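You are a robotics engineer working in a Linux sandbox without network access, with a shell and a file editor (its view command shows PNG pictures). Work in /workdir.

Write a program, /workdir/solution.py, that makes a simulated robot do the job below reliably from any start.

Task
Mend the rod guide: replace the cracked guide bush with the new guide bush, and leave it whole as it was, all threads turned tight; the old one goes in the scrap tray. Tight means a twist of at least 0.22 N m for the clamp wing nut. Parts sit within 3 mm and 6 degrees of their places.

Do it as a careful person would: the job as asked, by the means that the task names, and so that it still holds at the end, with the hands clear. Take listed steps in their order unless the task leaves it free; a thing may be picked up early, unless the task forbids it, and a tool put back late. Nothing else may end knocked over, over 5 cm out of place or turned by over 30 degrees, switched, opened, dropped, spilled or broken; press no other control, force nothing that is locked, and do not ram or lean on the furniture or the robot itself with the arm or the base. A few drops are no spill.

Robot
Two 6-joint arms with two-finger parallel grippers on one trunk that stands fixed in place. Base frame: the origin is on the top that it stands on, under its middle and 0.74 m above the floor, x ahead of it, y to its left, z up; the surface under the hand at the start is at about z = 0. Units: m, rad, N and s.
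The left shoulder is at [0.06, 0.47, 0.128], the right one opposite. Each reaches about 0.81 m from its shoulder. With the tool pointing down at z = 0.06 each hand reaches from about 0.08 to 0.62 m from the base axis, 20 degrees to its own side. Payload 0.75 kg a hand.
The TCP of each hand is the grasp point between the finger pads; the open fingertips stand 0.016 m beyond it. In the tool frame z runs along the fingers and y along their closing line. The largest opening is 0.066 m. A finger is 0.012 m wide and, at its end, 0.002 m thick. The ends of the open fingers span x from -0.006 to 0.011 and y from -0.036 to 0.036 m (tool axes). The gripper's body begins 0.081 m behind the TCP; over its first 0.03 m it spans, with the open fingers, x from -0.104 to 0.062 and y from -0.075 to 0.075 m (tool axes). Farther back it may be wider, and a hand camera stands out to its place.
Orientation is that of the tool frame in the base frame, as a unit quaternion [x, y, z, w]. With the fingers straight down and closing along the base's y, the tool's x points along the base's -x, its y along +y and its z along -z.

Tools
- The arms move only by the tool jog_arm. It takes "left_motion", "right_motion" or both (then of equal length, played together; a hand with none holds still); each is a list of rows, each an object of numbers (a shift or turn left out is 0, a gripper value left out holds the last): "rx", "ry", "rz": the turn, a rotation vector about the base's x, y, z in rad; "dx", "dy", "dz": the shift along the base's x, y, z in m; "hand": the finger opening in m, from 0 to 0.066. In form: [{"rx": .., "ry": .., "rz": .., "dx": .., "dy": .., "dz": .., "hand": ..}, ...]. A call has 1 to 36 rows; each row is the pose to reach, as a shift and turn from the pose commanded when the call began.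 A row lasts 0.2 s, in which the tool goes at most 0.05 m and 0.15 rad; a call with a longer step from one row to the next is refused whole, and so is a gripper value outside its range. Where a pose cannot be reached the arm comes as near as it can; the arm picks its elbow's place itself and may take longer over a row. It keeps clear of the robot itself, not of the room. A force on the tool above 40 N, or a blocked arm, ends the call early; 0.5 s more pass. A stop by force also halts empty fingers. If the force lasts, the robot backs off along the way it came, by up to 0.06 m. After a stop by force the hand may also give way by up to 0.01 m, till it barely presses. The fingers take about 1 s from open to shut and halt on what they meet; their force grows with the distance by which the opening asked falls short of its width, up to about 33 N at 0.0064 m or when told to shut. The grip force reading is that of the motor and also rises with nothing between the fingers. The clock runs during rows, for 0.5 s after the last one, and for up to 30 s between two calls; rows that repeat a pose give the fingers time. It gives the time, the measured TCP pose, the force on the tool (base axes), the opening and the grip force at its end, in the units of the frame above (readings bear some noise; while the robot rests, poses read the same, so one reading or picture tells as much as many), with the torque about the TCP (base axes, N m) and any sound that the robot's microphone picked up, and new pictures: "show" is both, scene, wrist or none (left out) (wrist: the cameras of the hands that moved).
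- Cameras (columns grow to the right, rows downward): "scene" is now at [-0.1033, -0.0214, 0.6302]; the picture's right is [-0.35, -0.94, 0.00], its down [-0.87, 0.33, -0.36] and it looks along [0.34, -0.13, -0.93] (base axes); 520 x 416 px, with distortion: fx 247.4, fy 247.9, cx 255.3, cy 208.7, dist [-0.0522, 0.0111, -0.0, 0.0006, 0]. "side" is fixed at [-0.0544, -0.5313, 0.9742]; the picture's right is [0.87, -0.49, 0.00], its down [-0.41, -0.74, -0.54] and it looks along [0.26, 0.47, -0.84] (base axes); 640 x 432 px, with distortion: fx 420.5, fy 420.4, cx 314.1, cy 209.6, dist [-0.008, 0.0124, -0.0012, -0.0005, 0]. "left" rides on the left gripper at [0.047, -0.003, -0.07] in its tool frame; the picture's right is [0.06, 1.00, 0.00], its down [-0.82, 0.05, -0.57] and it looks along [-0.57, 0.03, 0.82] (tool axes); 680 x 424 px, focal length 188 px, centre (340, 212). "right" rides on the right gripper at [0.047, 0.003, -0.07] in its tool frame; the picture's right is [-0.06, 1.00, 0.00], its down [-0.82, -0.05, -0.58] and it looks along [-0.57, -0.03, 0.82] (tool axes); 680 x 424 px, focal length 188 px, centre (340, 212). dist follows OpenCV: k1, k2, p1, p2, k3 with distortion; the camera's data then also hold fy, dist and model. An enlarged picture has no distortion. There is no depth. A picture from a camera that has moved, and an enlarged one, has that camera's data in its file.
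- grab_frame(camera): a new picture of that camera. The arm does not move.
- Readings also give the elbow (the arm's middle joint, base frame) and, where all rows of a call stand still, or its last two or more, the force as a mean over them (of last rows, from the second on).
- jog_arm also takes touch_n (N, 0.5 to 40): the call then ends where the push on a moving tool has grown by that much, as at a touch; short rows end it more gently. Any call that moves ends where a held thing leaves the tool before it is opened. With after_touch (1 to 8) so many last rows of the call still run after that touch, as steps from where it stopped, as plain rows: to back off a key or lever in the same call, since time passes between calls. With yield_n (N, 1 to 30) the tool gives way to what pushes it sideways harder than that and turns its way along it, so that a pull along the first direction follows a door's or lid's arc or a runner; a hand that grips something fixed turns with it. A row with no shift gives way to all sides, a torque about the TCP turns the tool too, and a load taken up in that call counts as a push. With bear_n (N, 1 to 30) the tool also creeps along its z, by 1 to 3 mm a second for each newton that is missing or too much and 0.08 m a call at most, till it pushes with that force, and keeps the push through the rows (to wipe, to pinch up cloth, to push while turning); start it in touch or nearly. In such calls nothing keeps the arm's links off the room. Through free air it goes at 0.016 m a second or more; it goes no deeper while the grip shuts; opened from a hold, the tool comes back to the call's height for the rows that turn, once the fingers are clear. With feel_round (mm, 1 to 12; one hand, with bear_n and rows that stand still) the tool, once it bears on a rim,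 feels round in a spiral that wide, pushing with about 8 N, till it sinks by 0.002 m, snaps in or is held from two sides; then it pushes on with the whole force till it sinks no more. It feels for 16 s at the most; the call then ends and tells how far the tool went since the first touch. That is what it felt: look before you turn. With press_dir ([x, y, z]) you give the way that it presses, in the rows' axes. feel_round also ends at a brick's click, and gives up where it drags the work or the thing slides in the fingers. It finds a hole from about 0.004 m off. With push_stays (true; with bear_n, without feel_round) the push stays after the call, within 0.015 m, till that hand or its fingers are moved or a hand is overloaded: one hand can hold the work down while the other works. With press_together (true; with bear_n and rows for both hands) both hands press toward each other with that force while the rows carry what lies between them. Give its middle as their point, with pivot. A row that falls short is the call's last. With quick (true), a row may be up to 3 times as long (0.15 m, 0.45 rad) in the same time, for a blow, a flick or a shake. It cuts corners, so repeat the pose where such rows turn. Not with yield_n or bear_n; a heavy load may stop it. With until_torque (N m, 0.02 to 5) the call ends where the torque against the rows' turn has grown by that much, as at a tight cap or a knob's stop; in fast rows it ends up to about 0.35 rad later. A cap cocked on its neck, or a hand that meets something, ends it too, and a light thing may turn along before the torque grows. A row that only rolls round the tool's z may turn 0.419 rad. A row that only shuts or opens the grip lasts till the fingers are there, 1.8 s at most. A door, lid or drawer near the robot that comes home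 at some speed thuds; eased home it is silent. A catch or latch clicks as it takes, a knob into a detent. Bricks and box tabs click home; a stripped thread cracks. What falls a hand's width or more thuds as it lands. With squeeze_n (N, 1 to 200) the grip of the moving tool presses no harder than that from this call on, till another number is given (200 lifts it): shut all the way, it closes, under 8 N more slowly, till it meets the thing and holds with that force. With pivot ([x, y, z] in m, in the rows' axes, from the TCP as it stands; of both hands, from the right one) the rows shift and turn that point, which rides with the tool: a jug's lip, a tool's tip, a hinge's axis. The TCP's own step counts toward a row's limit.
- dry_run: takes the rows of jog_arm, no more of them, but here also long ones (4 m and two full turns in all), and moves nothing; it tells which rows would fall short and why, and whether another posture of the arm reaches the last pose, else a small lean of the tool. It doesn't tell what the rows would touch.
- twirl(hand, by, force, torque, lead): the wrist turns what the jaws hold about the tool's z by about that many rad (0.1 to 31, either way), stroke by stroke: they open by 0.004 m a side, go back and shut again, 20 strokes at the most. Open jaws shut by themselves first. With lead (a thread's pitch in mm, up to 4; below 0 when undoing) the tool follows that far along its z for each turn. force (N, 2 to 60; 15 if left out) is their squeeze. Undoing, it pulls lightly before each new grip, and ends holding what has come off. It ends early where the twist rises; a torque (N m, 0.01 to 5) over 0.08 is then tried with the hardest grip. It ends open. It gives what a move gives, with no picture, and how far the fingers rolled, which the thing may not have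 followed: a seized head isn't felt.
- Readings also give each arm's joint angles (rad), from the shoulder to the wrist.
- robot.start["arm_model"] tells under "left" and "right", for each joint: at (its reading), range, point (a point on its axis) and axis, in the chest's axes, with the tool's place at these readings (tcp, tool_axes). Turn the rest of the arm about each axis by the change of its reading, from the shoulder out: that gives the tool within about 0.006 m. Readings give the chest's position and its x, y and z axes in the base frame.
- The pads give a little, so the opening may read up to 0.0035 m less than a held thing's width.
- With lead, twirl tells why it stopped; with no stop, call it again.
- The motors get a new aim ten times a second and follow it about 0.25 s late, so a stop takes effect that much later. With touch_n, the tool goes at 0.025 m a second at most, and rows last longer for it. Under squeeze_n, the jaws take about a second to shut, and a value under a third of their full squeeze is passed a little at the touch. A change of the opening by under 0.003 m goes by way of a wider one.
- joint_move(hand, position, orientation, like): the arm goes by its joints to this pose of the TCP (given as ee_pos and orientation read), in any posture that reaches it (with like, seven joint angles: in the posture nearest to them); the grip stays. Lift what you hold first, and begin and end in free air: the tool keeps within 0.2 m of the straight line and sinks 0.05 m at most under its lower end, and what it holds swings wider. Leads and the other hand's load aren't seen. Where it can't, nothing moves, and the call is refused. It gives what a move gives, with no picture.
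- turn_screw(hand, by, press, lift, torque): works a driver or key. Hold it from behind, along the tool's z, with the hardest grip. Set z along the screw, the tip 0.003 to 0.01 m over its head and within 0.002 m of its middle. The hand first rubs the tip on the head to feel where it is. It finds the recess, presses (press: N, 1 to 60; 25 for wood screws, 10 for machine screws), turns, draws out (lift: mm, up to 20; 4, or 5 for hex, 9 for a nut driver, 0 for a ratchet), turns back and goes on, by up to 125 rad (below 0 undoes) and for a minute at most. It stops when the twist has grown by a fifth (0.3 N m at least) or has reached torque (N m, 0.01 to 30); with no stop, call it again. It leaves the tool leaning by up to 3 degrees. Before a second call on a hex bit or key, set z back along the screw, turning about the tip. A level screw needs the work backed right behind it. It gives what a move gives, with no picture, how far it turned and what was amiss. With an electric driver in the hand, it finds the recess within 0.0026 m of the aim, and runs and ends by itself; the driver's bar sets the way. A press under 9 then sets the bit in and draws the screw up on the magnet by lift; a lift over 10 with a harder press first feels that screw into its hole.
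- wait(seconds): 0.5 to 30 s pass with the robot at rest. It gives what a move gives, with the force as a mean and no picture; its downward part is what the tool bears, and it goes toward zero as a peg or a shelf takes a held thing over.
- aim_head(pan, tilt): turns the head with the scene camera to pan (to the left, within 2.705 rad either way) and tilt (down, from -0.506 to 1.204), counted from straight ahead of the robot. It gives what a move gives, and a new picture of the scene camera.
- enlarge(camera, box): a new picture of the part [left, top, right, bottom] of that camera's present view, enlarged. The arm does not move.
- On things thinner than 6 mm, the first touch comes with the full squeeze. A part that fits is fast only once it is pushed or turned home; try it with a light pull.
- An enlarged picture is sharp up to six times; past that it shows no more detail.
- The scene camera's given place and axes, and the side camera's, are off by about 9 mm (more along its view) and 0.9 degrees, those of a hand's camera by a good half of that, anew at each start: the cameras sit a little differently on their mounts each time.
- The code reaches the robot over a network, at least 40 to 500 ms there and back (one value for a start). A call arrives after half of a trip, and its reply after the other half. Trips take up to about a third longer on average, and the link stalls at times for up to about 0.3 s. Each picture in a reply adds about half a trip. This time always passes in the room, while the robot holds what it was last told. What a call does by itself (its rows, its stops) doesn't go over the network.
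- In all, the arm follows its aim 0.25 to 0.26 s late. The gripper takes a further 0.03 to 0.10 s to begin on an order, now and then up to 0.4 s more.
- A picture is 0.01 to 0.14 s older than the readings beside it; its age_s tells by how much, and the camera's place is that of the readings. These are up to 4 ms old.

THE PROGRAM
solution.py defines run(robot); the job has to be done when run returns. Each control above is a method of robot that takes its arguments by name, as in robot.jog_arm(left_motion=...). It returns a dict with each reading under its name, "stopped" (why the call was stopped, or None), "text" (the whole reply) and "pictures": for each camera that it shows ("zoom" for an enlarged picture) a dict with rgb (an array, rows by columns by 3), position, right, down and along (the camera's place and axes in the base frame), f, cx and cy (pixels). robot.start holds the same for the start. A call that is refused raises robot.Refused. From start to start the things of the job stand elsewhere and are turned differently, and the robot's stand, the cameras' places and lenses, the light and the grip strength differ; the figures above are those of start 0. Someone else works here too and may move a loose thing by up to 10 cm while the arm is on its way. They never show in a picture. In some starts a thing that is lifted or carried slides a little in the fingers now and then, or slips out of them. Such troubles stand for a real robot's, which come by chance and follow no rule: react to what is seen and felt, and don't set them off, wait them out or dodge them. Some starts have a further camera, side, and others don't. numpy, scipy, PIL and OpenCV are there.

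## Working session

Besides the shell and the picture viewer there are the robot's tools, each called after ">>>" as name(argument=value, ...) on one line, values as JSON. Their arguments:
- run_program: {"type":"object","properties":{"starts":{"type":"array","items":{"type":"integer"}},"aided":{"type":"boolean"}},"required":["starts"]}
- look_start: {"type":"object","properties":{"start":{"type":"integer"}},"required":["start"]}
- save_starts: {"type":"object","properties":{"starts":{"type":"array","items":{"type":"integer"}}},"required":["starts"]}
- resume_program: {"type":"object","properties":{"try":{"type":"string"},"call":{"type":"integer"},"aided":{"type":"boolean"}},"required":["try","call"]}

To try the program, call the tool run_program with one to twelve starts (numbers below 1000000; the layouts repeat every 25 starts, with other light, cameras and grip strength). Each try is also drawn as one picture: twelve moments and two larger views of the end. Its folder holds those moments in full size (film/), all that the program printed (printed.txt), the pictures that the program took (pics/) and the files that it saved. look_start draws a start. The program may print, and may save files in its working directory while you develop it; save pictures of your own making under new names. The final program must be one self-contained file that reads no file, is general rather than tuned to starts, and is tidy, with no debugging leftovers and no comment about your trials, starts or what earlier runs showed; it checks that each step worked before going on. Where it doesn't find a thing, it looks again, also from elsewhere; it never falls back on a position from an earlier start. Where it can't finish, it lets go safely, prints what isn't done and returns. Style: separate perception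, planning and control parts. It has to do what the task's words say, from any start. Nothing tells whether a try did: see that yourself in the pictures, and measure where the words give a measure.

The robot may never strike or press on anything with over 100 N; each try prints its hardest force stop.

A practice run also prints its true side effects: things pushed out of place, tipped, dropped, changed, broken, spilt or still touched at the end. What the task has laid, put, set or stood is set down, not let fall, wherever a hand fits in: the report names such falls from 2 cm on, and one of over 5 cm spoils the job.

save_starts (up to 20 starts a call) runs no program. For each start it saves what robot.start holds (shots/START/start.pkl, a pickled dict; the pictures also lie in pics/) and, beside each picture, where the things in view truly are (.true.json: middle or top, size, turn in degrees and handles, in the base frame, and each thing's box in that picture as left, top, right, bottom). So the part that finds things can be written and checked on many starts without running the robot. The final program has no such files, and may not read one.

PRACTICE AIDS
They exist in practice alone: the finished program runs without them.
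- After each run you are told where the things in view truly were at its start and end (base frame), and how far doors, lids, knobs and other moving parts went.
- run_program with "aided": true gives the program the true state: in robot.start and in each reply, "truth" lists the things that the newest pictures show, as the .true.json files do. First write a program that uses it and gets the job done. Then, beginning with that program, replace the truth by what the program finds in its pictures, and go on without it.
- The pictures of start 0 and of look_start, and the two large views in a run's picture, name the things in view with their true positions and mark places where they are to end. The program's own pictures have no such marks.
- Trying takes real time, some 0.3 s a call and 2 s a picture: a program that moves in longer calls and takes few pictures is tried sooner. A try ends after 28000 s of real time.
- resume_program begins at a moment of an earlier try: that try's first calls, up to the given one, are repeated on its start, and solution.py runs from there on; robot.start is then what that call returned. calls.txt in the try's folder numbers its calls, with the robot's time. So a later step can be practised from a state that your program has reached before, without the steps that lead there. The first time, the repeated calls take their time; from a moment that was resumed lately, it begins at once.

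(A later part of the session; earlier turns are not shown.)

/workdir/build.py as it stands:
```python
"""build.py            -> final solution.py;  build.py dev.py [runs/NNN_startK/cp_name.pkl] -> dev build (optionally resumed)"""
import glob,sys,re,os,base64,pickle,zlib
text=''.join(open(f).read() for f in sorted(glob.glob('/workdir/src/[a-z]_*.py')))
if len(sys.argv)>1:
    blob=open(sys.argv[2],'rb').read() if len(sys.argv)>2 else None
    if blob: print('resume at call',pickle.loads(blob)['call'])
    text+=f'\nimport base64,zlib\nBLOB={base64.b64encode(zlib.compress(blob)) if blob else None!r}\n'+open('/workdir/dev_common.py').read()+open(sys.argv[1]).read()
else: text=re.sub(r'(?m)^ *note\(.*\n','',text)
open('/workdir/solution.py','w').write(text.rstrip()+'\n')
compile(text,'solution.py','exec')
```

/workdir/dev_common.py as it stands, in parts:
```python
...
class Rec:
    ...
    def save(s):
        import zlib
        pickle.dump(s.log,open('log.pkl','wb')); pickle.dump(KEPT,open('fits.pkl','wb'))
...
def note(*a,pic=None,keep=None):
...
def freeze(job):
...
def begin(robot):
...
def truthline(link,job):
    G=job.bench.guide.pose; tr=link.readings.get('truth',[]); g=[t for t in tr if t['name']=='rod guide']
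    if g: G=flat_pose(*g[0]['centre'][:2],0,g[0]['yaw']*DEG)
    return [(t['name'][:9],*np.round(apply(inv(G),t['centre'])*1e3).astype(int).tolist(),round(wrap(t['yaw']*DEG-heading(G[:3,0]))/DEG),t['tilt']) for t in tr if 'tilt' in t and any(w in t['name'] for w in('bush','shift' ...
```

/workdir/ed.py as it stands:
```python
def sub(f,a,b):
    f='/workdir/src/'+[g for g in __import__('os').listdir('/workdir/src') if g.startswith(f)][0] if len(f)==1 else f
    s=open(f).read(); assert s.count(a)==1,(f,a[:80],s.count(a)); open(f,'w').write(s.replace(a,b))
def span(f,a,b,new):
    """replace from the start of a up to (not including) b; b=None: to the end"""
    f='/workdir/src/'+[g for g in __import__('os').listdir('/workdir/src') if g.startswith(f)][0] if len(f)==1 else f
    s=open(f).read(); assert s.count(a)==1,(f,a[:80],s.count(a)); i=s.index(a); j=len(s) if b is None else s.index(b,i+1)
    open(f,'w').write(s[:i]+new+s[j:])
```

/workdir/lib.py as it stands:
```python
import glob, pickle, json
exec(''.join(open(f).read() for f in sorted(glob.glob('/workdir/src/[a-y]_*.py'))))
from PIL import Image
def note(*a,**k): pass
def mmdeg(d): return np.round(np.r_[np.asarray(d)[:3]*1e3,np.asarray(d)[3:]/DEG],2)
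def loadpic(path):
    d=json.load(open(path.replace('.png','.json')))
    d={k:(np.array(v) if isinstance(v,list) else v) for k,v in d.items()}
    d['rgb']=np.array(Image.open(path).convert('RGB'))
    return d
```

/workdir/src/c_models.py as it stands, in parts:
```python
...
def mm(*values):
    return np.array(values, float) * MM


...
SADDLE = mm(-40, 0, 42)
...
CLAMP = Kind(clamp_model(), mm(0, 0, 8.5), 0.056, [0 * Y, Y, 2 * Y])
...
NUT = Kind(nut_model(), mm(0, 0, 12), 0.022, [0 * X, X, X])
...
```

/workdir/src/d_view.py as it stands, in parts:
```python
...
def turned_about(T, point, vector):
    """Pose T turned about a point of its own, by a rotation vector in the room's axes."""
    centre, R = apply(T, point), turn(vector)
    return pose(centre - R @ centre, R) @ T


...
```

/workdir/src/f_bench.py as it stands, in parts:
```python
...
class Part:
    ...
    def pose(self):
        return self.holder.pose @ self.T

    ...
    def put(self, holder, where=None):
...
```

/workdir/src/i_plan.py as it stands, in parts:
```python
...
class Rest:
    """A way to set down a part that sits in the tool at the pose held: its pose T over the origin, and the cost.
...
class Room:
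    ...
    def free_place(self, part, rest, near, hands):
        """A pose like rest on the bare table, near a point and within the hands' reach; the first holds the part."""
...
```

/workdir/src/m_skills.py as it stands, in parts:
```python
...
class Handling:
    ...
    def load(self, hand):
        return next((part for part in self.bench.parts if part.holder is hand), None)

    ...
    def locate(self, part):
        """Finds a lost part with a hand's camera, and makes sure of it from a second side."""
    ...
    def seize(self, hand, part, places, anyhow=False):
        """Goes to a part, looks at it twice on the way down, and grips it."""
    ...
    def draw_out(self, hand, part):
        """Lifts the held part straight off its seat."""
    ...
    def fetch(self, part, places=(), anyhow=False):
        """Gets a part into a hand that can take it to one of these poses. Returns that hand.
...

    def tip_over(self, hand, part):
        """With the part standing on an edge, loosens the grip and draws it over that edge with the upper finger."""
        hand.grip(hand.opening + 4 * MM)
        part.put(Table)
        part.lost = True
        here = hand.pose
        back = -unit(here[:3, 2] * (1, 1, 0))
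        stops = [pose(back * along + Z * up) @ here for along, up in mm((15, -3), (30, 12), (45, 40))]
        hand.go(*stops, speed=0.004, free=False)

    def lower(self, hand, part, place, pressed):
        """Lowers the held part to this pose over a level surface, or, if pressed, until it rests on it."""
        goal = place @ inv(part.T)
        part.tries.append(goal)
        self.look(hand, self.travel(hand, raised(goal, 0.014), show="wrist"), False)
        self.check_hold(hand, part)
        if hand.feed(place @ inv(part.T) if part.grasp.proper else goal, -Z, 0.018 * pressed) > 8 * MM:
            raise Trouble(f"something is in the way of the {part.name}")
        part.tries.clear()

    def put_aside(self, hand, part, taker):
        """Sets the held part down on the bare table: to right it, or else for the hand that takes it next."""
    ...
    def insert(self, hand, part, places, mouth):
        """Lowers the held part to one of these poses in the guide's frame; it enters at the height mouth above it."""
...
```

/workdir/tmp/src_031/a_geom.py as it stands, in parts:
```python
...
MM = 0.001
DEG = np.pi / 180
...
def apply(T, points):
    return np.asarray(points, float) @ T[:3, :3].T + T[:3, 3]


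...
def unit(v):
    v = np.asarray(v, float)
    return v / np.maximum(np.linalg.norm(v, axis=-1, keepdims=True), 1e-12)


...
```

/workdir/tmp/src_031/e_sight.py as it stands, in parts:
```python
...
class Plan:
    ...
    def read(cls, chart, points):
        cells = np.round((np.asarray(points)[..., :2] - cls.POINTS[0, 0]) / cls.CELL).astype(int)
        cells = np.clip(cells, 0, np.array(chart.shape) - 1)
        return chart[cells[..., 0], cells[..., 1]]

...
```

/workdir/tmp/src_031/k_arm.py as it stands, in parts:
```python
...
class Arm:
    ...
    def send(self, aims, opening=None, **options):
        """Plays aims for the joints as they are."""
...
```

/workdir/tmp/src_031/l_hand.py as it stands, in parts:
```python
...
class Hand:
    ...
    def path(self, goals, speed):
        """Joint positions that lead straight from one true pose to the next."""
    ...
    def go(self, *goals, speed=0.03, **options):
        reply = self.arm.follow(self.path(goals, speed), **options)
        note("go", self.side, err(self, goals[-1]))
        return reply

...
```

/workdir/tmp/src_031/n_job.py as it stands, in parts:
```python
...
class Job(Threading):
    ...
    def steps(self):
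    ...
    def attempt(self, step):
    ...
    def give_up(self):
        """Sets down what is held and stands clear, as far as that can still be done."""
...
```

```bash
cd /workdir; for s in 24 209 100 3; do echo "== $s"; grep -E "=====|TROUBLE|STOP|FLIPSTATE| rest |confirm|inserted|truth" runs/033_start$s/log.txt | sed -n '/===== 3/,$p' | cut -c1-170; done
```

```text
== 24
131 ===== 3 take the clamp off 338.2
147 rest False 0.34 [0 0 1 0]
156 truth [('new guide', -246, -39, 27, -139, 0), ('shift rod', 17, -1, 42, 1, 0), ('bush clam', -26, -190, 9, 55, 0), ('clamp win', -25, -121, 12, 145, 0), ('clamp win',
156 ===== 4 flip 391.3
156 FLIPSTATE 1.0
172 rest True 3.39 [-0.68 0.01 -0.74 0.02]
185 confirm clamp 0.79 [0.34 0.74 0.64 0.3 0.35 0.49 0.74] [271 -277.99 11.9 -45.86 -81.26 -47.31]
185 FLIPSTATE 0.0
200 rest True 0.99 [0.71 -0.01 0.71 0.01]
214 confirm clamp 0.76 [0.66 0.66 0.66 0.6 0.76 0.76 0.76] [266.62 -315.2 17.11 -125.26 128.65 0.66]
214 FLIPSTATE -1.0
214 truth [('new guide', -246, -39, 27, -139, 0), ('shift rod', 17, -1, 42, 1, 0), ('bush clam', 237, -144, 9, 143, 180), ('clamp win', -25, -121, 12, 145, 0), ('clamp wi
214 ===== 5 take the clamp off 542.2
229 rest True 3.39 [-0.77 -0 -0.64 0.02]
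242 confirm clamp 0.72 [0.72 0.72 0.72 0.73 0.72 0.73 0.72] [256.28 -320.52 15.94 125.37 128.99 -0.21]
258 rest True 3.39 [-0.77 0 -0.64 0.02]
259 STOP stopped in row 22 (right hand): the held thing left the tool; the commanded pose is now the measured one ['left_gripper_force: 0.1', 'right_width: 0.0001', 'righ
259 TROUBLE the right arm was stopped (stopped in row 22 (right hand): the held thing left the tool; the commanded pose is now the measured one)
269 confirm clamp 0.73 [0.77 0.77 0.76 0.76 0.77 0.76 0.76] [421.36 -273.04 15.17 -177.66 -17.97 0.44]
286 rest True 3.41 [0.77 0.01 -0.64 0.02]
299 confirm clamp 0.75 [0.46 0.49 0.22 0.46 0.44 0.67 0.19] [267.65 -301.66 8.8 69.57 65.25 -70.41]
314 rest True 0.94 [0.64 -0.03 0.76 0.01]
328 confirm clamp 0.89 [0.81 0.57 0.81 0.56 0.58 0.56 0.56] [310.75 -305.78 -1.9 1.33 -0.38 -61.5]
338 rest False 0.34 [0 0 1 0]
339 STOP stopped in row 8 (right hand): the held thing left the tool; the commanded pose is now the measured one ['left_gripper_force: 0.1', 'right_width: 0.0', 'right_gr
339 TROUBLE the right arm was stopped (stopped in row 8 (right hand): the held thing left the tool; the commanded pose is now the measured one)
348 confirm clamp 0.88 [0.79 0.78 0.79 0.79 0.79 0.78 0.79] [305.88 -306.74 -0.88 -0.7 -1.32 -62.14]
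362 rest False 0.34 [0 0 1 0]
372 truth [('new guide', -246, -39, 27, -139, 0), ('shift rod', 17, -1, 42, 1, 0), ('bush clam', -26, -191, 9, -125, 0), ('clamp win', -25, -121, 12, 145, 0), ('clamp win
372 ===== 6 flip 942.1
372 FLIPSTATE 1.0
391 rest True 3.42 [-0.84 -0.02 -0.54 0.02]
405 confirm clamp 0.73 [0.36 0.33 0.33 0.62 0.42 0.63 0.61] [271.99 -232.89 10.17 26.28 86.98 -23.36]
405 FLIPSTATE -0.0
420 rest True 1.03 [0.74 0 0.67 0.01]
435 confirm clamp 0.72 [0.69 0.69 0.69 0.69 0.72 0.72 0.72] [258.51 -314.28 15.17 90.1 -154.75 -0.86]
435 FLIPSTATE -1.0
435 truth [('new guide', -246, -39, 27, -139, 0), ('shift rod', 17, -1, 42, 1, 0), ('bush clam', 232, -151, 9, 115, 180), ('clamp win', -25, -121, 12, 145, 0), ('clamp wi
435 ===== 7 put the clamp on 1102.5
450 rest True 3.4 [0.76 -0.01 -0.65 0.02]
464 confirm clamp 0.69 [0.7 0.7 0.7 0.7 0.7 0.7 0.7] [249.73 -315.91 15.19 91.46 -154.32 0.25]
478 rest True 3.39 [-0.76 -0 -0.65 0.02]
492 confirm clamp 0.71 [0.79 0.78 0.79 0.78 0.78 0.78 0.78] [262.25 -297.16 14.56 156.46 87.7 1.89]
506 rest True 3.4 [-0.78 0.01 -0.63 0.02]
519 confirm clamp 0.74 [0.73 0.73 0.73 0.73 0.73 0.73 0.73] [265.44 -326.93 15.22 124.8 129.15 -0.27]
533 rest True 3.39 [-0.77 0 -0.64 0.02]
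546 confirm clamp 0.86 [0.78 0.79 0.78 0.78 0.78 0.78 0.78] [319.73 -320.16 15.43 90.09 154.8 0.04]
562 rest True 3.4 [-0.77 -0.01 -0.64 0.02]
575 confirm clamp 0.68 [0.34 0.19 0.32 0.28 0.63 0.62 0.65] [264.02 -263.44 10.23 88.53 -54.62 89.15]
590 rest True 1.01 [-0.7 0.02 0.71 0.01]
604 confirm clamp 0.81 [0.73 0.73 0.5 0.65 0.5 0.74 0.74] [265.29 -324.19 -4.44 -8.18 3.44 87.93]
633 inserted clamp [-1.29 -0.76 -0.51 -0.16 4.94 0.15]
633 truth [('new guide', -246, -39, 27, -139, 0), ('shift rod', 17, -1, 42, 0, 0), ('bush clam', -39, -1, 51, 1, 0), ('clamp win', -25, -121, 12, 145, 0), ('clamp win', 4
== 209
124 ===== 3 take the clamp off 289.9
141 rest False 0.34 [0 0 1 0]
150 truth [('new guide', -176, -128, 27, 162, 0), ('shift rod', 17, 0, 42, 0, 0), ('bush clam', 39, 185, 9, -76, 0), ('clamp win', 17, 121, 12, -166, 0), ('clamp win', 90
150 ===== 4 flip 335.1
150 FLIPSTATE 1.0
168 rest True 3.44 [-0.81 -0.02 -0.59 0.02]
181 confirm clamp 0.89 [0.38 0.44 0.32 0.8 0.38 0.8 0.5] [297.74 -159.88 -1.51 2.38 -1.01 -60.66]
181 FLIPSTATE 1.0
198 rest True 3.44 [-0.73 0.02 -0.68 0.02]
211 confirm clamp 0.69 [0.71 0.4 0.71 0.45 0.37 0.28 0.71] [322.27 -252.52 10.92 -67.46 -71.33 -70.69]
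211 FLIPSTATE 0.0
226 rest True 0.97 [0.67 -0.03 0.75 0.01]
242 confirm clamp 0.88 [0.88 0.88 0.88 0.88 0.88 0.88 0.88] [281.56 -191.2 15.49 1.48 179.29 2.12]
242 FLIPSTATE -1.0
242 truth [('new guide', -176, -128, 27, 162, 0), ('shift rod', 17, 0, 42, 0, 0), ('bush clam', 71, 193, 9, -47, 180), ('clamp win', 17, 121, 12, -166, 0), ('clamp win', 
242 ===== 5 take the clamp off 537.5
258 rest True 3.4 [0.77 -0 -0.64 0.02]
274 confirm clamp 0.86 [0.84 0.84 0.84 0.84 0.84 0.84 0.85] [266.3 -192.58 16.15 1.81 -179.35 1.25]
289 rest True 3.4 [0.77 -0 -0.64 0.02]
302 confirm clamp 0.76 [0.24 0.39 0.25 0.66 0.33 0.65 0.66] [306.21 -182.27 11.59 -90.61 52.92 91.1]
317 rest True 0.93 [0.65 -0.02 0.76 0.01]
330 confirm clamp 0.9 [0.62 0.6 0.62 0.42 0.8 0.82 0.81] [301.01 -169.66 -0.43 -1.19 2.97 120.09]
340 rest False 0.34 [0 0 1 0]
350 truth [('new guide', -176, -128, 27, 162, 0), ('shift rod', 17, 0, 42, 0, 0), ('bush clam', 42, 185, 9, -76, 0), ('clamp win', 17, 121, 12, -166, 0), ('clamp win', 90
350 ===== 6 flip 787.0
350 FLIPSTATE 1.0
365 rest True 3.39 [-0.71 0 -0.7 0.02]
379 confirm clamp 0.71 [0.7 0.41 0.44 0.41 0.7 0.27 0.69] [319.1 -258.25 10.92 -67.67 -71.38 -70.39]
379 FLIPSTATE -0.0
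393 rest True 0.95 [0.66 -0.02 0.75 0.01]
409 confirm clamp 0.87 [0.84 0.84 0.84 0.84 0.53 0.85 0.85] [283.28 -191.83 16.51 0.59 -179.2 1.6]
409 FLIPSTATE -1.0
409 truth []
409 ===== 7 put the clamp on 920.3
424 rest True 3.41 [0.77 0.01 -0.64 0.02]
440 confirm clamp 0.88 [0.83 0.83 0.83 0.75 0.83 0.83 0.83] [266.51 -191.96 16.51 179.11 -2.19 -0.88]
454 rest True 3.4 [-0.76 -0 -0.64 0.02]
469 confirm clamp 0.7 [0.72 0.34 0.72 0.44 0.48 0.37 0.72] [294.47 -192.01 10.66 126.27 -4.53 -127.25]
485 rest True 0.91 [-0.62 0.01 0.78 0.01]
498 confirm clamp 0.9 [0.48 0.49 0.41 0.83 0.81 0.45 0.84] [301.9 -171.75 -0.46 -1.71 -1.35 -56.82]
527 inserted clamp [0.73 -0.65 -0.62 -1.14 -2.65 0.16]
527 truth [('new guide', -176, -128, 27, 162, 0), ('shift rod', 17, 0, 42, 0, 0), ('bush clam', -40, 0, 51, -180, 0), ('clamp win', 17, 121, 12, -166, 0), ('clamp win', 9
== 100
127 ===== 3 take the clamp off 325.5
144 rest False 0.34 [0 0 1 0]
153 truth [('new guide', -142, 121, 27, 64, 0), ('shift rod', 17, 0, 42, 0, 0), ('bush clam', 7, -189, 9, 55, 0), ('clamp win', 14, -123, 12, 145, 0), ('clamp win', 82, -
153 ===== 4 flip 374.3
153 FLIPSTATE 1.0
169 rest True 3.4 [-0.71 -0.01 -0.7 0.02]
182 confirm clamp 0.76 [0.7 0.59 0.7 0.58 0.4 0.69 0.75] [320.12 -310.72 10.02 -91.66 51.8 90.44]
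182 FLIPSTATE -0.01
196 rest True 0.98 [0.68 -0.02 0.73 0.01]
210 confirm clamp 0.82 [0.77 0.77 0.77 0.76 0.77 0.77 0.77] [267.05 -311.04 15.33 126.36 127.44 -1.12]
210 FLIPSTATE -1.0
210 truth [('new guide', -142, 121, 27, 64, 0), ('shift rod', 17, 0, 42, 0, 0), ('bush clam', 272, -108, 9, 146, 180), ('clamp win', 14, -123, 12, 145, 0), ('clamp win', 
210 ===== 5 take the clamp off 513.1
226 rest True 3.4 [-0.77 -0 -0.64 0.02]
239 confirm clamp 0.88 [0.82 0.82 0.82 0.82 0.82 0.82 0.82] [266.67 -311.39 15.49 90.97 154.55 -0.96]
254 rest True 3.4 [0.76 -0 -0.64 0.02]
269 confirm clamp 0.88 [0.81 0.81 0.81 0.81 0.81 0.39 0.81] [332.28 -347.64 14.99 126.43 127.94 -1.19]
283 rest True 3.39 [-0.77 -0 -0.64 0.02]
297 confirm clamp 0.89 [0.82 0.82 0.83 0.82 0.82 0.82 0.84] [305.88 -244.15 14.98 -156.55 88.03 0.29]
312 rest True 3.4 [-0.77 -0 -0.64 0.02]
326 confirm clamp 0.74 [0.37 0.43 0.36 0.66 0.31 0.63 0.67] [319.14 -264.85 10.5 -90.93 52.08 90.74]
342 rest True 0.89 [-0.64 0 0.77 0.01]
355 confirm clamp 0.88 [0.82 0.81 0.29 0.58 0.48 0.58 0.86] [313.11 -254.38 -2.03 0.35 -1.28 -60.62]
365 rest False 0.34 [0 0 1 0]
375 truth [('new guide', -142, 121, 27, 64, 0), ('shift rod', 17, 0, 42, 0, 0), ('bush clam', 9, -188, 9, -125, 0), ('clamp win', 14, -123, 12, 145, 0), ('clamp win', 82,
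375 ===== 6 flip 926.4
375 FLIPSTATE 1.0
390 rest True 3.43 [0.7 -0.02 -0.71 0.02]
403 confirm clamp 0.89 [0.24 0.82 0.82 0.83 0.39 0.39 0.84] [303.42 -288.19 -2.12 -2.41 -0.4 121.14]
403 FLIPSTATE 1.0
418 rest True 3.43 [0.83 0.02 -0.56 0.02]
433 confirm clamp 0.9 [0.83 0.83 0.83 0.46 0.75 0.39 0.83] [299.57 -242.1 -2.53 -1.13 -3.01 120.27]
433 FLIPSTATE 1.0
447 rest True 3.45 [0.7 -0.03 -0.72 0.02]
461 confirm clamp 0.83 [0.76 0.77 0.76 0.78 0.77 0.76 0.79] [265.06 -317.8 -1.39 -0.58 1.6 86.98]
461 FLIPSTATE 1.0
475 rest True 3.4 [0.63 -0.01 -0.78 0.02]
490 confirm clamp 0.82 [0.53 0.47 0.8 0.57 0.79 0.58 0.81] [332 -351.9 -2.07 0.97 1.89 89.91]
490 FLIPSTATE 1.0
509 rest True 3.44 [0.83 0.02 -0.56 0.02]
518 truth [('new guide', -142, 121, 27, 64, 0), ('shift rod', 17, 0, 42, 0, 0), ('bush clam', 253, -43, 12, -5, 90), ('clamp win', 14, -123, 12, 145, 0), ('clamp win', 82
518 ===== 7 put the clamp on 1287.2
522 confirm clamp 0.75 [0.3 0.31 0.67 0.48 0.3 0.47 0.67] [305.29 -251.71 10.26 48.8 79.45 -46.3]
537 rest True 1.04 [0.68 -0.05 0.73 0.01]
551 confirm clamp 0.81 [0.74 0.82 0.74 0.82 0.44 0.45 0.76] [261.88 -308.07 -2.61 1.69 -0.73 -88.54]
587 inserted clamp [-0.18 0.27 0.36 -0.5 -1.96 -0.06]
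587 truth [('new guide', -142, 121, 27, 64, 0), ('shift rod', 17, 0, 42, 0, 0), ('bush clam', -40, 0, 51, -180, 0), ('clamp win', 14, -123, 12, 145, 0), ('clamp win', 82,
== 3
135 ===== 3 take the clamp off 304.2
151 rest False 0.34 [0 0 1 0]
160 truth [('new guide', -164, -52, 27, 108, 0), ('shift rod', 16, 0, 42, 0, 0), ('bush clam', 137, -115, 9, 104, 0), ('clamp win', 79, 125, 12, 165, 0), ('clamp win', 12
160 ===== 4 flip 350.5
160 FLIPSTATE 1.0
175 rest True 3.39 [-0.73 -0 -0.68 0.02]
189 confirm clamp 0.79 [0.7 0.37 0.7 0.45 0.36 0.71 0.71] [315.42 -299.86 10.03 -90.36 51.91 90.61]
189 FLIPSTATE 0.01
204 rest True 0.9 [0.66 -0 0.75 0.01]
218 confirm clamp 0.8 [0.79 0.6 0.79 0.79 0.79 0.79 0.79] [285.1 -304.21 15.25 -126.61 -127.29 -0.57]
218 FLIPSTATE -1.0
218 truth [('new guide', -164, -52, 27, 108, 0), ('shift rod', 16, 0, 42, 0, 0), ('bush clam', 248, 126, 9, -165, 180), ('clamp win', 79, 125, 12, 165, 0), ('clamp win', 
218 ===== 5 take the clamp off 482.9
233 rest True 3.4 [-0.76 0 -0.65 0.02]
247 confirm clamp 0.77 [0.77 0.77 0.77 0.77 0.77 0.77 0.77] [315.58 -306.66 14.77 125.83 -127.55 -0.08]
263 rest True 3.4 [0.77 0 -0.64 0.02]
277 confirm clamp 0.81 [0.82 0.83 0.82 0.82 0.82 0.33 0.83] [273.77 -205.45 15.22 -87.65 -156.53 -0.43]
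292 rest True 3.4 [0.76 0 -0.65 0.02]
307 confirm clamp 0.62 [0.37 0.28 0.43 0.62 0.23 0.3 0.64] [309.04 -297.85 9.83 46.81 81.24 -46.71]
323 rest True 0.91 [0.65 0.01 0.76 0.01]
337 confirm clamp 0.81 [0.62 0.39 0.52 0.79 0.56 0.56 0.63] [318.94 -300.84 -2.72 -0.44 -1.66 90.22]
348 rest False 0.34 [0 0 1 0]
358 truth [('new guide', -164, -52, 27, 108, 0), ('shift rod', 16, 0, 42, 0, 0), ('bush clam', 127, -114, 9, -75, 0), ('clamp win', 79, 125, 12, 165, 0), ('clamp win', 12
358 ===== 6 flip 803.1
358 FLIPSTATE 1.0
374 rest True 3.45 [-0.81 -0.03 -0.59 0.02]
390 confirm clamp 0.9 [0.53 0.45 0.81 0.77 0.79 0.4 0.83] [322 -325.69 -2.85 -2.21 -1.95 117.77]
390 FLIPSTATE 1.0
404 rest True 3.46 [0.73 -0.03 -0.69 0.02]
418 confirm clamp 0.78 [0.31 0.71 0.7 0.56 0.5 0.7 0.74] [318.49 -299.11 9.28 -90.55 51.9 90.67]
418 FLIPSTATE 0.0
432 rest True 0.92 [-0.66 -0.01 0.75 0.01]
446 confirm clamp 0.83 [0.8 0.8 0.8 0.8 0.8 0.6 0.81] [292.36 -308.4 14.22 -127.57 -126.42 -0.7]
446 FLIPSTATE -1.0
446 truth [('new guide', -164, -52, 27, 108, 0), ('shift rod', 16, 0, 42, 0, 0), ('bush clam', 250, 134, 9, -166, 180), ('clamp win', 79, 125, 12, 165, 0), ('clamp win', 
446 ===== 7 put the clamp on 1012.0
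461 rest True 3.4 [-0.76 -0.01 -0.65 0.02]
475 confirm clamp 0.76 [0.79 0.79 0.79 0.26 0.79 0.34 0.79] [274.03 -205.06 15.25 -88.21 -156.18 -0.34]
489 rest True 3.39 [-0.76 0 -0.65 0.02]
505 confirm clamp 0.72 [0.66 0.29 0.52 0.67 0.34 0.47 0.66] [308.43 -298.73 9.96 91.18 -52.49 90.92]
523 rest True 0.89 [-0.65 0 0.76 0.01]
537 confirm clamp 0.83 [0.4 0.64 0.38 0.8 0.78 0.61 0.8] [291.03 -308.1 -2.97 1.28 -0.18 -88.59]
567 inserted clamp [-0.98 0.13 0.51 -0.15 3.07 -0.01]
567 truth [('new guide', -164, -52, 27, 108, 0), ('shift rod', 16, 0, 42, 0, 0), ('bush clam', -40, 0, 51, -180, 0), ('clamp win', 79, 125, 12, 165, 0), ('clamp win', 12,
```

```bash
cd /workdir && cat > tmp/q6.py <<'EOF'
import sys; sys.path.insert(0,'/workdir')
from ds import *
import re
for s in sys.argv[1:]:
    L=pickle.load(open(f'runs/033_start{s}/log.pkl','rb'))
    lines=open(f'runs/033_start{s}/log.txt').read().split('\n')
    rests=[int(l.split()[0]) for l in lines if re.match(r'\d+ rest True 3',l)]
    for n in rests[:4]:
        print('---',s,n)
        for i in range(n+1,n+11):
            nm,a,r=L[i]; 
            if nm!='jog_arm': continue
            c=[t for t in r.get('truth',[]) if t['name']=='bush clamp']
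            R=Rotation.from_quat(r['right_orientation']).as_matrix()
            print(i,len(a.get('right_motion',[])),np.round(np.array(r['right_ee_pos'])*1e3,1),np.round(R[:,2],2),'w',r['right_width'],'F',r['right_contact_force'],c and (c[0]['centre'],c[0]['tilt']))
EOF
python3 tmp/q6.py 100 | cut -c1-200; sed -n '/^226 rest/,/^239 confirm/p' runs/033_start100/log.txt | cut -c1-170
```

```text
--- 100 169
170 31 [ 303.3 -325.9   45.2] [ 0.38 -0.69 -0.61] w 0.0228 F [-0.1, -0.6, -1.4] ([0.316, -0.321, 0.028], 49)
172 6 [ 306.5 -323.5   39.7] [ 0.39 -0.69 -0.61] w 0.0228 F [1.5, 2.4, -2.0] ([0.319, -0.318, 0.023], 49)
173 6 [ 305.2 -324.9   35.3] [ 0.39 -0.69 -0.61] w 0.0228 F [-1.6, -2.1, -1.0] ([0.317, -0.32, 0.018], 49)
174 6 [ 307.6 -323.3   31.5] [ 0.39 -0.69 -0.61] w 0.0228 F [-1.2, -1.2, 1.4] ([0.32, -0.318, 0.015], 49)
175 6 [ 307.5 -322.9   31.4] [ 0.41 -0.69 -0.6 ] w 0.0228 F [-4.2, -1.6, 10.5] ([0.32, -0.318, 0.015], 50)
176 2 [ 307.6 -322.9   31.4] [ 0.41 -0.69 -0.6 ] w 0.0228 F [-1.7, -2.9, -0.2] ([0.32, -0.318, 0.015], 50)
177 2 [ 307.1 -322.9   31.2] [ 0.4  -0.69 -0.6 ] w 0.0263 F [0.7, -0.8, -1.5] ([0.32, -0.318, 0.015], 47)
178 27 [ 283.7 -283.8   72.4] [ 0.4  -0.69 -0.6 ] w 0.0263 F [-1.3, -0.2, -1.2] ([0.315, -0.309, 0.012], 90)
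179 29 [ 311.7 -327.8  116.2] [-0.03 -0.04 -1.  ] w 0.0659 F [-4.2, -2.7, -0.9] ([0.315, -0.309, 0.012], 90)
--- 100 226
227 30 [ 287.8 -293.5   47.8] [ 0.39 -0.69 -0.61] w 0.0234 F [0.1, 2.1, -2.5] ([0.262, -0.311, 0.03], 131)
229 6 [ 286.7 -294.7   42.2] [ 0.39 -0.69 -0.61] w 0.0234 F [1.7, 1.9, -0.9] ([0.261, -0.313, 0.025], 130)
230 6 [ 286.7 -294.    36.8] [ 0.39 -0.69 -0.61] w 0.0234 F [0.0, 0.7, -1.4] ([0.261, -0.312, 0.019], 130)
231 6 [ 287.5 -293.5   33.4] [ 0.39 -0.69 -0.61] w 0.0234 F [0.5, 1.2, -0.9] ([0.261, -0.311, 0.016], 130)
232 6 [ 288.  -293.4   32.8] [ 0.4  -0.69 -0.6 ] w 0.0234 F [-3.4, -0.4, 10.7] ([0.262, -0.312, 0.015], 130)
233 2 [ 288.2 -293.5   32.8] [ 0.4  -0.69 -0.6 ] w 0.0234 F [0.9, 3.2, -1.9] ([0.262, -0.312, 0.015], 130)
234 2 [ 288.1 -293.5   32.8] [ 0.4  -0.69 -0.6 ] w 0.027 F [0.8, 1.6, -1.8] ([0.266, -0.319, 0.009], 180)
235 27 [ 264.6 -255.4   73.9] [ 0.4 -0.7 -0.6] w 0.027 F [0.6, -0.2, -0.8] ([0.266, -0.319, 0.009], 180)
236 29 [ 258.4 -325.2  115. ] [-0.03 -0.04 -1.  ] w 0.066 F [-1.4, 0.9, -0.9] ([0.266, -0.319, 0.009], 180)
--- 100 254
255 36 [ 313.  -340.   131.9] [-0.02 -0.78 -0.63] w 0.0233 F [-4.4, -6.1, -2.0] ([0.331, -0.347, 0.116], 131)
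256 10 [ 316.5 -339.8   47.1] [-0.   -0.79 -0.61] w 0.0233 F [2.1, 3.2, -2.3] ([0.333, -0.346, 0.03], 131)
258 6 [ 314.4 -341.9   41.2] [-0.01 -0.8  -0.61] w 0.0233 F [-0.4, -2.2, -1.8] ([0.331, -0.348, 0.024], 130)
259 6 [ 314.3 -341.9   36.9] [-0.01 -0.8  -0.6 ] w 0.0233 F [-3.3, -4.9, -2.0] ([0.331, -0.348, 0.02], 130)
260 6 [ 314.3 -341.    32.2] [-0.01 -0.8  -0.6 ] w 0.0233 F [-1.6, 0.6, 3.8] ([0.331, -0.348, 0.015], 130)
261 6 [ 314.7 -341.2   31.9] [-0.  -0.8 -0.6] w 0.0233 F [-0.7, 1.2, 10.7] ([0.331, -0.348, 0.015], 130)
262 2 [ 314.8 -341.2   31.9] [-0.  -0.8 -0.6] w 0.0233 F [3.4, 4.5, -3.0] ([0.331, -0.348, 0.015], 130)
263 2 [ 314.6 -341.5   32.5] [-0.  -0.8 -0.6] w 0.0272 F [-1.0, -1.5, 1.0] ([0.332, -0.355, 0.009], 180)
264 27 [ 314.5 -296.7   72.8] [-0.01 -0.8  -0.6 ] w 0.0272 F [0.0, -0.6, -1.5] ([0.332, -0.355, 0.009], 180)
--- 100 283
284 36 [ 296.5 -277.3   41.5] [-0.43  0.65 -0.63] w 0.0234 F [2.4, 0.6, 3.6] ([0.309, -0.259, 0.028], 131)
285 2 [ 296.4 -276.9   41.7] [-0.43  0.65 -0.63] w 0.0234 F [1.7, 0.1, -0.6] ([0.309, -0.259, 0.028], 130)
287 6 [ 295.5 -276.4   36.9] [-0.43  0.65 -0.62] w 0.0234 F [-2.7, -0.4, -2.3] ([0.308, -0.258, 0.023], 130)
288 6 [ 294.8 -275.7   31.8] [-0.43  0.65 -0.62] w 0.0234 F [1.4, 0.3, -2.2] ([0.307, -0.258, 0.018], 130)
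289 6 [ 295.  -275.7   28.5] [-0.43  0.66 -0.62] w 0.0234 F [-1.2, -0.2, -1.6] ([0.307, -0.258, 0.015], 130)
290 6 [ 296.3 -274.1   28.3] [-0.43  0.66 -0.61] w 0.0234 F [-0.6, -0.9, 10.6] ([0.308, -0.256, 0.015], 130)
291 2 [ 296.4 -274.1   28.3] [-0.43  0.66 -0.61] w 0.0234 F [1.0, 0.5, -4.6] ([0.308, -0.256, 0.015], 130)
292 2 [ 295.9 -273.    29.8] [-0.44  0.66 -0.61] w 0.0273 F [-0.9, 0.7, -2.1] ([0.305, -0.25, 0.009], 180)
293 27 [ 317.6 -313.5   69.6] [-0.43  0.66 -0.62] w 0.0273 F [-0.3, 0.0, -1.4] ([0.305, -0.25, 0.009], 180)
226 rest True 3.4 [-0.77 -0 -0.64 0.02]
226 place 0.35 [260.76 -300.29 20.2 66.7 115.02 -31.72] [-0 -0.77 -0.64]
227    arm [1 1 1 -1 -1 1] [-4.8 -3.4 -4 4.3 -2.4 -7.5] [-7.1 1.3 -1 -1 2.2 -3.8] [4.2 9.7 6.9 1.9 2 5.5]
227 go right [0.88 0.77 0.59 0.41 0.26 -0.12]
227 sight 0.0 0 [0 0 0 0 0 0]
228 measure clamp 0.84 231 [0.05 -0.06 -0.97 1.02 0.73 0.13]
228 held clamp [0.06 0.16 2.93 1.2 0.12 0.2] 23.4
229 go right [-0.35 -0.63 -0.34 0.06 0.21 -0.31]
229   fed -0.3 -0.9
230 go right [-0.34 -0.05 -0.26 0.03 0.24 -0.13]
230   fed -0.2 -1.4
231 go right [0.35 0.77 1.93 0.14 -0.08 -0]
231   fed 1.9 -0.9
232 go right [0.78 0.51 6.64 -0.22 -0.64 0.16]
232   fed 6.5 10.7
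233 feed -0.6 -7.1 ([0.9, 3.2, -1.9], [0.09, -0.03, -0.01], 0.0234, 25.0)
235 go right [0.2 -0.15 1.21 0.06 -0.12 -0.13]
236    arm [-1 -1 1 1 -1 -1] [3.6 -1.3 6 -6 -7.7 8] [-8.5 2.6 -3.8 -0.1 3.5 -4.7] [4.3 9.6 6.9 1.9 2 5.7]
236 go right [-0.07 -0.38 -1.29 -0.15 -0.33 -0.12]
236 sight 0.0 0 [0 0 0 0 0 0]
237 search clamp 0.88 [267.79 -311.82 14.15 90.81 154.37 1.25]
238    arm [-1 0 0 1 1 -1] [-4.9 3.1 -3 -2.9] [-7 2.3 -3.9 -0.9 4.1 -4.4] [4.3 9.7 7 1.9 2 5.7]
238 go right [1.31 0.11 1.26 0.39 -0.28 -0.19]
238 sight 0.85 215 [-2.13 1.09 -0.6 0.29 0.18 0.01]
239 confirm clamp 0.88 [0.82 0.82 0.82 0.82 0.82 0.82 0.82] [266.67 -311.39 15.49 90.97 154.55 -0.96]
```

```bash
cd /workdir && cat src/k_arm.py; python3 tmp/q6.py 24 209 3 | grep -E "^---| 2 \[.* w 0.02[6-9]| 27 \[" | cut -c1-200; grep -h -A8 "rest True 3" runs/033_start{24,209,100,3}/log.txt | grep held | cut -c1-100
```

```text
# ----------------------------------------------------------------------------
# Control: the link to the robot, and moving a soft arm exactly
# ----------------------------------------------------------------------------

class Trouble(Exception):
    """A step could not be done, perhaps because a part was not where it was thought to be."""

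    def __init__(self, message, missing=None):
        super().__init__(message)
        self.missing = missing


class Link:
    """Calls the robot and keeps its latest readings."""

    def __init__(self, robot):
        self.robot, self.readings = robot, dict(robot.start)

    def call(self, name, **arguments):
        try:
            reply = getattr(self.robot, name)(**arguments)
        except self.robot.Refused as refusal:
            raise Trouble(f"the robot refused a call ({refusal})") from refusal
        self.readings.update(reply)
        return reply


class Arm:
    """One arm in terms of its motors' readings.

    Friction makes each joint trail its aim by some play, and weight makes it sag. Both are added to the
    rows, so that the joints come to rest where they are wanted. The robot does not tell its aim; a Kalman
    filter keeps track of it, along with the play and what the sag's formula misses.
    """

    PLAY = np.array([4.0, 11.4, 7.8, 1.9, 1.9, 5.0]) * 1e-3
    BIAS = np.array([1.0, 4.0, 2.0, 0.4, 0.8, 0.5]) * 1e-3
    SCATTER = np.array([1.3, 3.0, 3.2, 1.7, 3.2, 3.0]) * 1e-3
    MOST_ROWS = 36

    def __init__(self, link, side):
        self.link, self.side = link, side
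        self.chain = Chain(link.robot.start, side)
        self.play, self.bias, self.blocked = self.PLAY.copy(), np.zeros(6), False
        self.covariance = np.diag(np.r_[np.zeros(6), self.BIAS, 0.15 * self.PLAY] ** 2)
        self._lose_aim()

    def reading(self, name):
        return self.link.readings[f"{self.side}_{name}"]

    @property
    def joints(self):
        direct = self.chain.angles(self.reading("joint angles"))
        tool = pose(self.reading("ee_pos"), Rotation.from_quat(self.reading("orientation")).as_matrix())
        derived = self.chain.solve(tool, direct)
        return direct if derived is None or np.abs(derived - direct).max() > 0.02 else (direct + derived) / 2

    def sag(self, q):
        points = self.chain.links(q)[2]
        outward = unit((points[4] - self.chain.shoulder) * (1, 1, 0))
        elbow, wrist = (points[[2, 4]] - self.chain.shoulder) @ outward
        return self.bias + (0, -0.0555 * elbow - 0.0325 * wrist, -0.0248 * (wrist - elbow), 0, 0, 0)

    def _aim_jacobian(self):
        """An error of the aim stays fixed in the base's axes for the shift, and in the tool's for the turn."""
        T, J = self.chain.forward(self.aim)
        return np.vstack([J[:3], T[:3, :3].T @ J[3:]])

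    def _lose_aim(self):
        q = self.joints
        self.aim = q + self.sag(q)
        J = self._aim_jacobian()
        self.covariance[:6], self.covariance[:, :6] = 0, 0
        self.covariance[:6, :6] = J @ np.diag((self.PLAY + 4e-3) ** 2) @ J.T

    def _learn(self, senses, travel):
        q = self.joints
        driven = (senses != 0) | (self.PLAY < 2e-3)
        self.covariance[6:12, 6:12] += np.diag(self.BIAS ** 2) * min(travel + 0.03, 1)
        to_joints = np.linalg.pinv(self._aim_jacobian(), 1e-3)
        H = np.hstack([to_joints, -np.eye(6), -np.diag(senses)])[driven]
        surprise = (q - self.aim + self.sag(q))[driven]
        spread = H @ self.covariance @ H.T + np.diag((self.SCATTER + self.PLAY * (senses == 0))[driven] ** 2)
        if surprise @ np.linalg.solve(spread, surprise) > 100:
            return
        gain = self.covariance @ H.T @ np.linalg.inv(spread)
        change = gain @ surprise
        self.aim = self.aim + to_joints @ change[:6]
        self.bias, self.play = self.bias + change[6:12], self.play + change[12:]
        self.covariance -= gain @ H @ self.covariance
        note('   arm', senses.astype(int), np.round(surprise * 1e3, 1), np.round(self.bias * 1e3, 1), np.round(self.play * 1e3, 1))

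    def follow(self, path, opening=None, hold=2, free=True, show="none", **options):
        """Plays joint positions, one a row. A joint that the path leaves where it is keeps its aim.

        The play is taken out again at the end, or the joints would creep on.
        free: the hand touches nothing, so the way the joints follow can be learned from.
        """
        before = self.joints
        aims, aim, mark = [], self.aim, before
        senses, run = np.zeros(6), np.zeros(6)
        for q in path:
            moving = np.abs(q - mark) > 5e-4
            sense = np.where(moving, np.sign(q - mark), senses)
            run = np.where(sense == senses, run, 0) + np.abs(q - mark) * moving
            senses, mark = sense, np.where(moving, q, mark)
            aim = np.where(senses != 0, q + self.sag(q) + senses * self.play, aim)
            aims.append(aim)
        aims += [aim] * hold + [aim - senses * self.play]
        for first in range(0, len(aims), self.MOST_ROWS):
            last = first + self.MOST_ROWS >= len(aims)
            reply = self.send(aims[first:first + self.MOST_ROWS], opening, show=show if last else "none", **options)
        if free:
            self._learn(senses * (run > 4e-3), norm((path[-1] - before)[:5]))
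        return reply

    def relax(self):
        """Aims at where the joints are, so that the tool stops pressing."""
        q = self.joints
        self.send([(self.aim + q + self.sag(q)) / 2, q + self.sag(q)])

    def send(self, aims, opening=None, **options):
        """Plays aims for the joints as they are."""
        origin, rows = self.chain.tool_pose(self.aim), []
        for aim in aims:
            T = self.chain.tool_pose(aim)
            step = np.r_[T[:3, 3] - origin[:3, 3], turn_vector(T[:3, :3] @ origin[:3, :3].T)]
            rows.append(dict(zip(("dx", "dy", "dz", "rx", "ry", "rz"), map(float, step))))
            if opening is not None:
                rows[-1]["hand"] = float(min(opening, FULL_OPENING))
        reply = self.link.call("jog_arm", **{f"{self.side}_motion": rows}, **options)
        self.aim = aims[-1]
        self.blocked = "out of reach" in reply["text"]
        if self.blocked or reply["stopped"]:
            note("STOP", reply["stopped"], [t for t in reply["text"].split("\n") if ": [" not in t][-4:])
            self._lose_aim()
            raise Trouble(f"the {self.side} arm was stopped ({reply['stopped'] or 'out of reach'})")
        return reply
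--- 24 172
180 2 [ 241.2 -281.6   18.5] [ 0.36 -0.65 -0.67] w 0.0272 F [2.1, 5.2, -4.5] ([0.27, -0.274, 0.015], 46)
181 27 [ 219.3 -240.4   59.1] [ 0.36 -0.64 -0.68] w 0.0272 F [0.9, 2.9, -1.3] ([0.264, -0.265, 0.012], 90)
--- 24 229
237 2 [ 272.7 -303.6   19.6] [-0.02 -0.75 -0.66] w 0.0272 F [0.5, 0.8, -2.0] ([0.254, -0.318, 0.009], 180)
238 27 [ 272.5 -257.9   59.7] [-0.02 -0.74 -0.67] w 0.0272 F [0.5, 2.0, -2.1] ([0.254, -0.318, 0.009], 180)
--- 24 258
--- 24 286
294 2 [ 283.1 -306.    21.3] [-0.03 -0.74 -0.67] w 0.0273 F [1.8, 1.4, -2.5] ([0.265, -0.316, 0.014], 136)
295 27 [ 283.2 -260.9   61.1] [-0.03 -0.74 -0.67] w 0.0275 F [1.5, 3.4, -0.9] ([0.265, -0.304, 0.012], 90)
--- 209 168
176 2 [ 285.2 -189.    15.5] [-0.41  0.61 -0.67] w 0.0274 F [-2.0, -0.8, -0.6] ([0.302, -0.163, 0.009], 0)
177 27 [ 310.2 -227.6   55.6] [-0.41  0.61 -0.68] w 0.0274 F [4.3, 1.8, 0.1] ([0.302, -0.163, 0.009], 0)
--- 209 198
206 2 [ 313.1 -243.2   25. ] [ 0.09 -0.78 -0.62] w 0.0275 F [1.0, 1.1, -0.3] ([0.327, -0.26, 0.014], 39)
207 27 [ 311.2 -198.4   65.6] [ 0.09 -0.78 -0.62] w 0.0274 F [-2.6, -5.3, -1.8] ([0.327, -0.247, 0.012], 90)
208 27 [ 321.9 -264.7  113.2] [ 0.04 -0.05 -1.  ] w 0.0661 F [-2.6, -1.4, -0.3] ([0.327, -0.247, 0.012], 90)
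--- 209 258
268 2 [ 289.6 -224.6   18. ] [-0.74 -0.08 -0.67] w 0.0273 F [-1.8, -1.9, -0.7] ([0.271, -0.196, 0.009], 180)
--- 209 289
297 2 [ 317.7 -169.4   14.8] [-0.41  0.61 -0.68] w 0.0271 F [3.1, 1.9, -1.8] ([0.301, -0.169, 0.015], 135)
298 27 [ 340.8 -208.9   54.4] [-0.41  0.61 -0.68] w 0.0274 F [-4.3, -2.3, -2.0] ([0.307, -0.179, 0.012], 90)
--- 3 175
184 2 [ 349.5 -289.9   31.8] [ 0.32 -0.72 -0.62] w 0.027 F [1.5, 1.5, -2.7] ([0.327, -0.295, 0.015], 60)
185 27 [ 325.6 -250.2   72.4] [ 0.32 -0.71 -0.63] w 0.027 F [-0.6, -0.5, -0.5] ([0.324, -0.288, 0.012], 90)
--- 3 233
234 27 [ 310.  -294.7   52. ] [-0.08 -0.78 -0.62] w 0.0231 F [1.0, 1.8, -3.2] ([0.327, -0.294, 0.033], 131)
242 2 [ 310.7 -296.2   34.9] [-0.08 -0.79 -0.61] w 0.0272 F [0.3, 0.5, -1.5] ([0.328, -0.303, 0.009], 180)
243 27 [ 310.9 -251.3   76.2] [-0.07 -0.78 -0.62] w 0.0272 F [-1.2, -1.8, -1.9] ([0.328, -0.303, 0.009], 180)
--- 3 263
272 2 [ 287.6 -223.2   41.5] [-0.42  0.72 -0.56] w 0.0272 F [-3.1, -0.8, 0.0] ([0.285, -0.202, 0.009], 180)
273 27 [ 307.8 -263.    81.2] [-0.42  0.71 -0.56] w 0.0272 F [-3.8, -0.2, 0.7] ([0.285, -0.202, 0.009], 180)
--- 3 292
301 2 [ 309.9 -330.3   33.5] [ 0.32 -0.72 -0.61] w 0.0275 F [0.5, -1.2, -2.4] ([0.332, -0.313, 0.014], 137)
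302 27 [ 287.5 -291.2   74.9] [ 0.32 -0.72 -0.62] w 0.0275 F [-2.6, -4.2, 0.4] ([0.326, -0.301, 0.012], 90)
174 held clamp [-0.06 0.28 0.45 0.1 7.5 -0.16] 23.3
231 held clamp [-0.02 0.2 -0.17 0.58 0.28 -0.09] 23.2
259 STOP stopped in row 22 (right hand): the held thing left the tool; the commanded pose is now the
259 TROUBLE the right arm was stopped (stopped in row 22 (right hand): the held thing left the tool;
288 held clamp [-0.16 -1.06 3.25 -1.09 -0.67 0.48] 23.1
394 held clamp [0.24 -3.04 2.24 -0.68 -4.12 -0] 23.3
453 held clamp [-0.13 0.06 2.69 0.29 -1.2 -0.54] 23.3
481 held clamp [0.06 -1.42 1.86 -0.21 0.55 -0.22] 23.3
508 held clamp [-0.03 0.33 5.19 -3.53 0.18 -0.08] 23.2
535 held clamp [0.22 1.02 3.23 -0.16 -0.76 0.18] 23.3
564 held clamp [0.16 2.8 3.94 5.69 -0.92 -0.23] 23.4
170 held clamp [0.35 0.78 1.76 0.59 -3.81 0.53] 23.1
200 held clamp [-0.24 1.55 -1.32 -0.15 4.2 0.14] 23.4
261 held clamp [0.21 0.1 3.77 1.38 -0.13 -0.5] 23.0
291 held clamp [-0.34 1.61 4.79 -3.43 0.99 -0.24] 23.3
368 held clamp [-0.32 0.88 2.33 0.66 4.64 0.28] 23.1
427 held clamp [0.08 -1.13 3.13 -0.43 -0.04 -0.04] 23.3
457 held clamp [0.1 0.42 3 -0.5 -0.4 0.21] 23.3
171 held clamp [0 0.75 1.14 1.09 6.35 -0.44] 22.8
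228 held clamp [0.06 0.16 2.93 1.2 0.12 0.2] 23.4
257 held clamp [0.04 1.48 1.92 0.38 0.2 0.29] 23.3
286 held clamp [-0.01 -1.59 0.95 -0.19 -0.13 -0.31] 23.4
315 held clamp [-0.01 -1.51 0.47 -0.28 0.18 -0.18] 23.5
392 held clamp [0.01 1.02 1.06 0.46 -5.66 -0.96] 23.0
421 held clamp [-0.8 0.55 5.27 -0.79 5.59 0.35] 24.0
449 held clamp [0.4 -3.52 4.41 -0.13 -5.11 -0.22] 23.4
478 held clamp [0.67 2.09 6.38 0.31 -10.91 0.3] 24.0
511 held clamp [-0.22 2.09 3.74 -0.01 4.4 0.56] 23.3
177 held clamp [0.01 -1.64 4.8 -1.49 4.35 0.08] 23.5
235 held clamp [-0.3 1.43 2.54 0 -0.06 0.18] 23.1
266 held clamp [0.03 1.89 0.9 0.12 0.52 -0.38] 23.4
295 held clamp [-0.14 1.21 4.15 0.52 -0.11 -0.19] 23.1
377 held clamp [-0.06 -0.77 4.91 1.12 -4.14 0.24] 23.4
406 held clamp [0.23 -1.52 3.85 -0.66 -4.19 -0.49] 23.2
464 held clamp [-0.05 -0.9 1.56 -0.34 0.33 -0.36] 23.2
492 held clamp [0.32 -0.73 5.02 0.01 -0.42 -0.44] 23.2
```

```bash
cd /workdir && cat > tmp/e90.py <<'EOF'
import sys; sys.path.insert(0,'/workdir')
from ed import *
span('m','''    def tip_over(self, hand, part):''','''    def lower(self''','''    def tip_over(self, hand, part):
        """Drags a part that stands on an edge and loosens the grip on the way, so that it trips over that edge."""
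        part.put(Table)
        part.lost = True
        here = hand.pose
        back = -unit(here[:3, 2] * (1, 1, 0))
        stops = [pose(back * along + Z * up) @ here for along, up in mm((26, -2), (38, 14), (46, 40))]
        hand.go(*stops, speed=0.007, free=False, opening=hand.opening + 4 * MM, delay=1)

''')
sub('k','''    def send(self, aims, opening=None, **options):
        """Plays aims for the joints as they are."""''','''    def send(self, aims, opening=None, delay=0, **options):
        """Plays aims for the joints as they are. The fingers are set to the opening after so many rows of delay."""''')
sub('k','''            if opening is not None:
                rows[-1]''','''            if opening is not None and len(rows) > delay:
                rows[-1]''')
EOF
python3 tmp/e90.py && python3 build.py && python3 chk.py && cat > dev2.py <<'EOF'
def flip_it(job):
    clamp=job.bench.clamp
    for _ in range(5):
        if clamp.lost: job.locate(clamp)
        note('FLIPSTATE',round(clamp.pose[2,2],2))
        if clamp.pose[2,2]<-0.8: return
        clamp.T=turned_about(clamp.T,CLAMP.middle,clamp.T[:3,1]*np.pi); hand=job.right
        job.seize(hand,clamp,()); job.draw_out(hand,clamp); job.put_aside(hand,clamp,hand)
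def flip_nut(job,k):
    import copy
    nut=job.bench.nuts[k]; hand=job.fetch(nut); nut.grasp=copy.copy(nut.grasp); nut.grasp.proper=False
    rest=Rest(NUT,nut.grasp,nut.T,X*50*DEG*(1-2*k))
    job.lower(hand,nut,job.room.free_place(nut,rest.T,apply(job.bench.guide.pose,SADDLE),[hand]),True); job.tip_over(hand,nut); job.locate(nut)
    note('FLIPSTATE nut',round(nut.pose[2,2],2))
def right_nut(job,k):
    nut=job.bench.nuts[k]; hand=job.fetch(nut); job.put_aside(hand,nut,hand)
def run(robot):
    robot,link,job,first=begin(robot); S=job.steps()
    plan=S[:4]+[('flip',lambda:flip_it(job)),S[8],('flipnut',lambda:flip_nut(job,0)),('right',lambda:right_nut(job,0))]
    try:
        for i,(name,f) in list(enumerate(plan))[first:]:
            note('=====',i,name,link.readings['time_s']); job.attempt(f)
            note('truth',truthline(link,job))
            pickle.dump({**freeze(job),'next':i+1},open(f'cp_{i}.pkl','wb'))
        print('done')
    except Trouble as t: print('gave up:',i,t); note('GAVE UP',t); job.give_up()
    finally: robot.save()
EOF
python3 build.py dev2.py
```

```text
unknown names []
unknown attrs ['Refused']
unused []
long lines []
2344 lines
```

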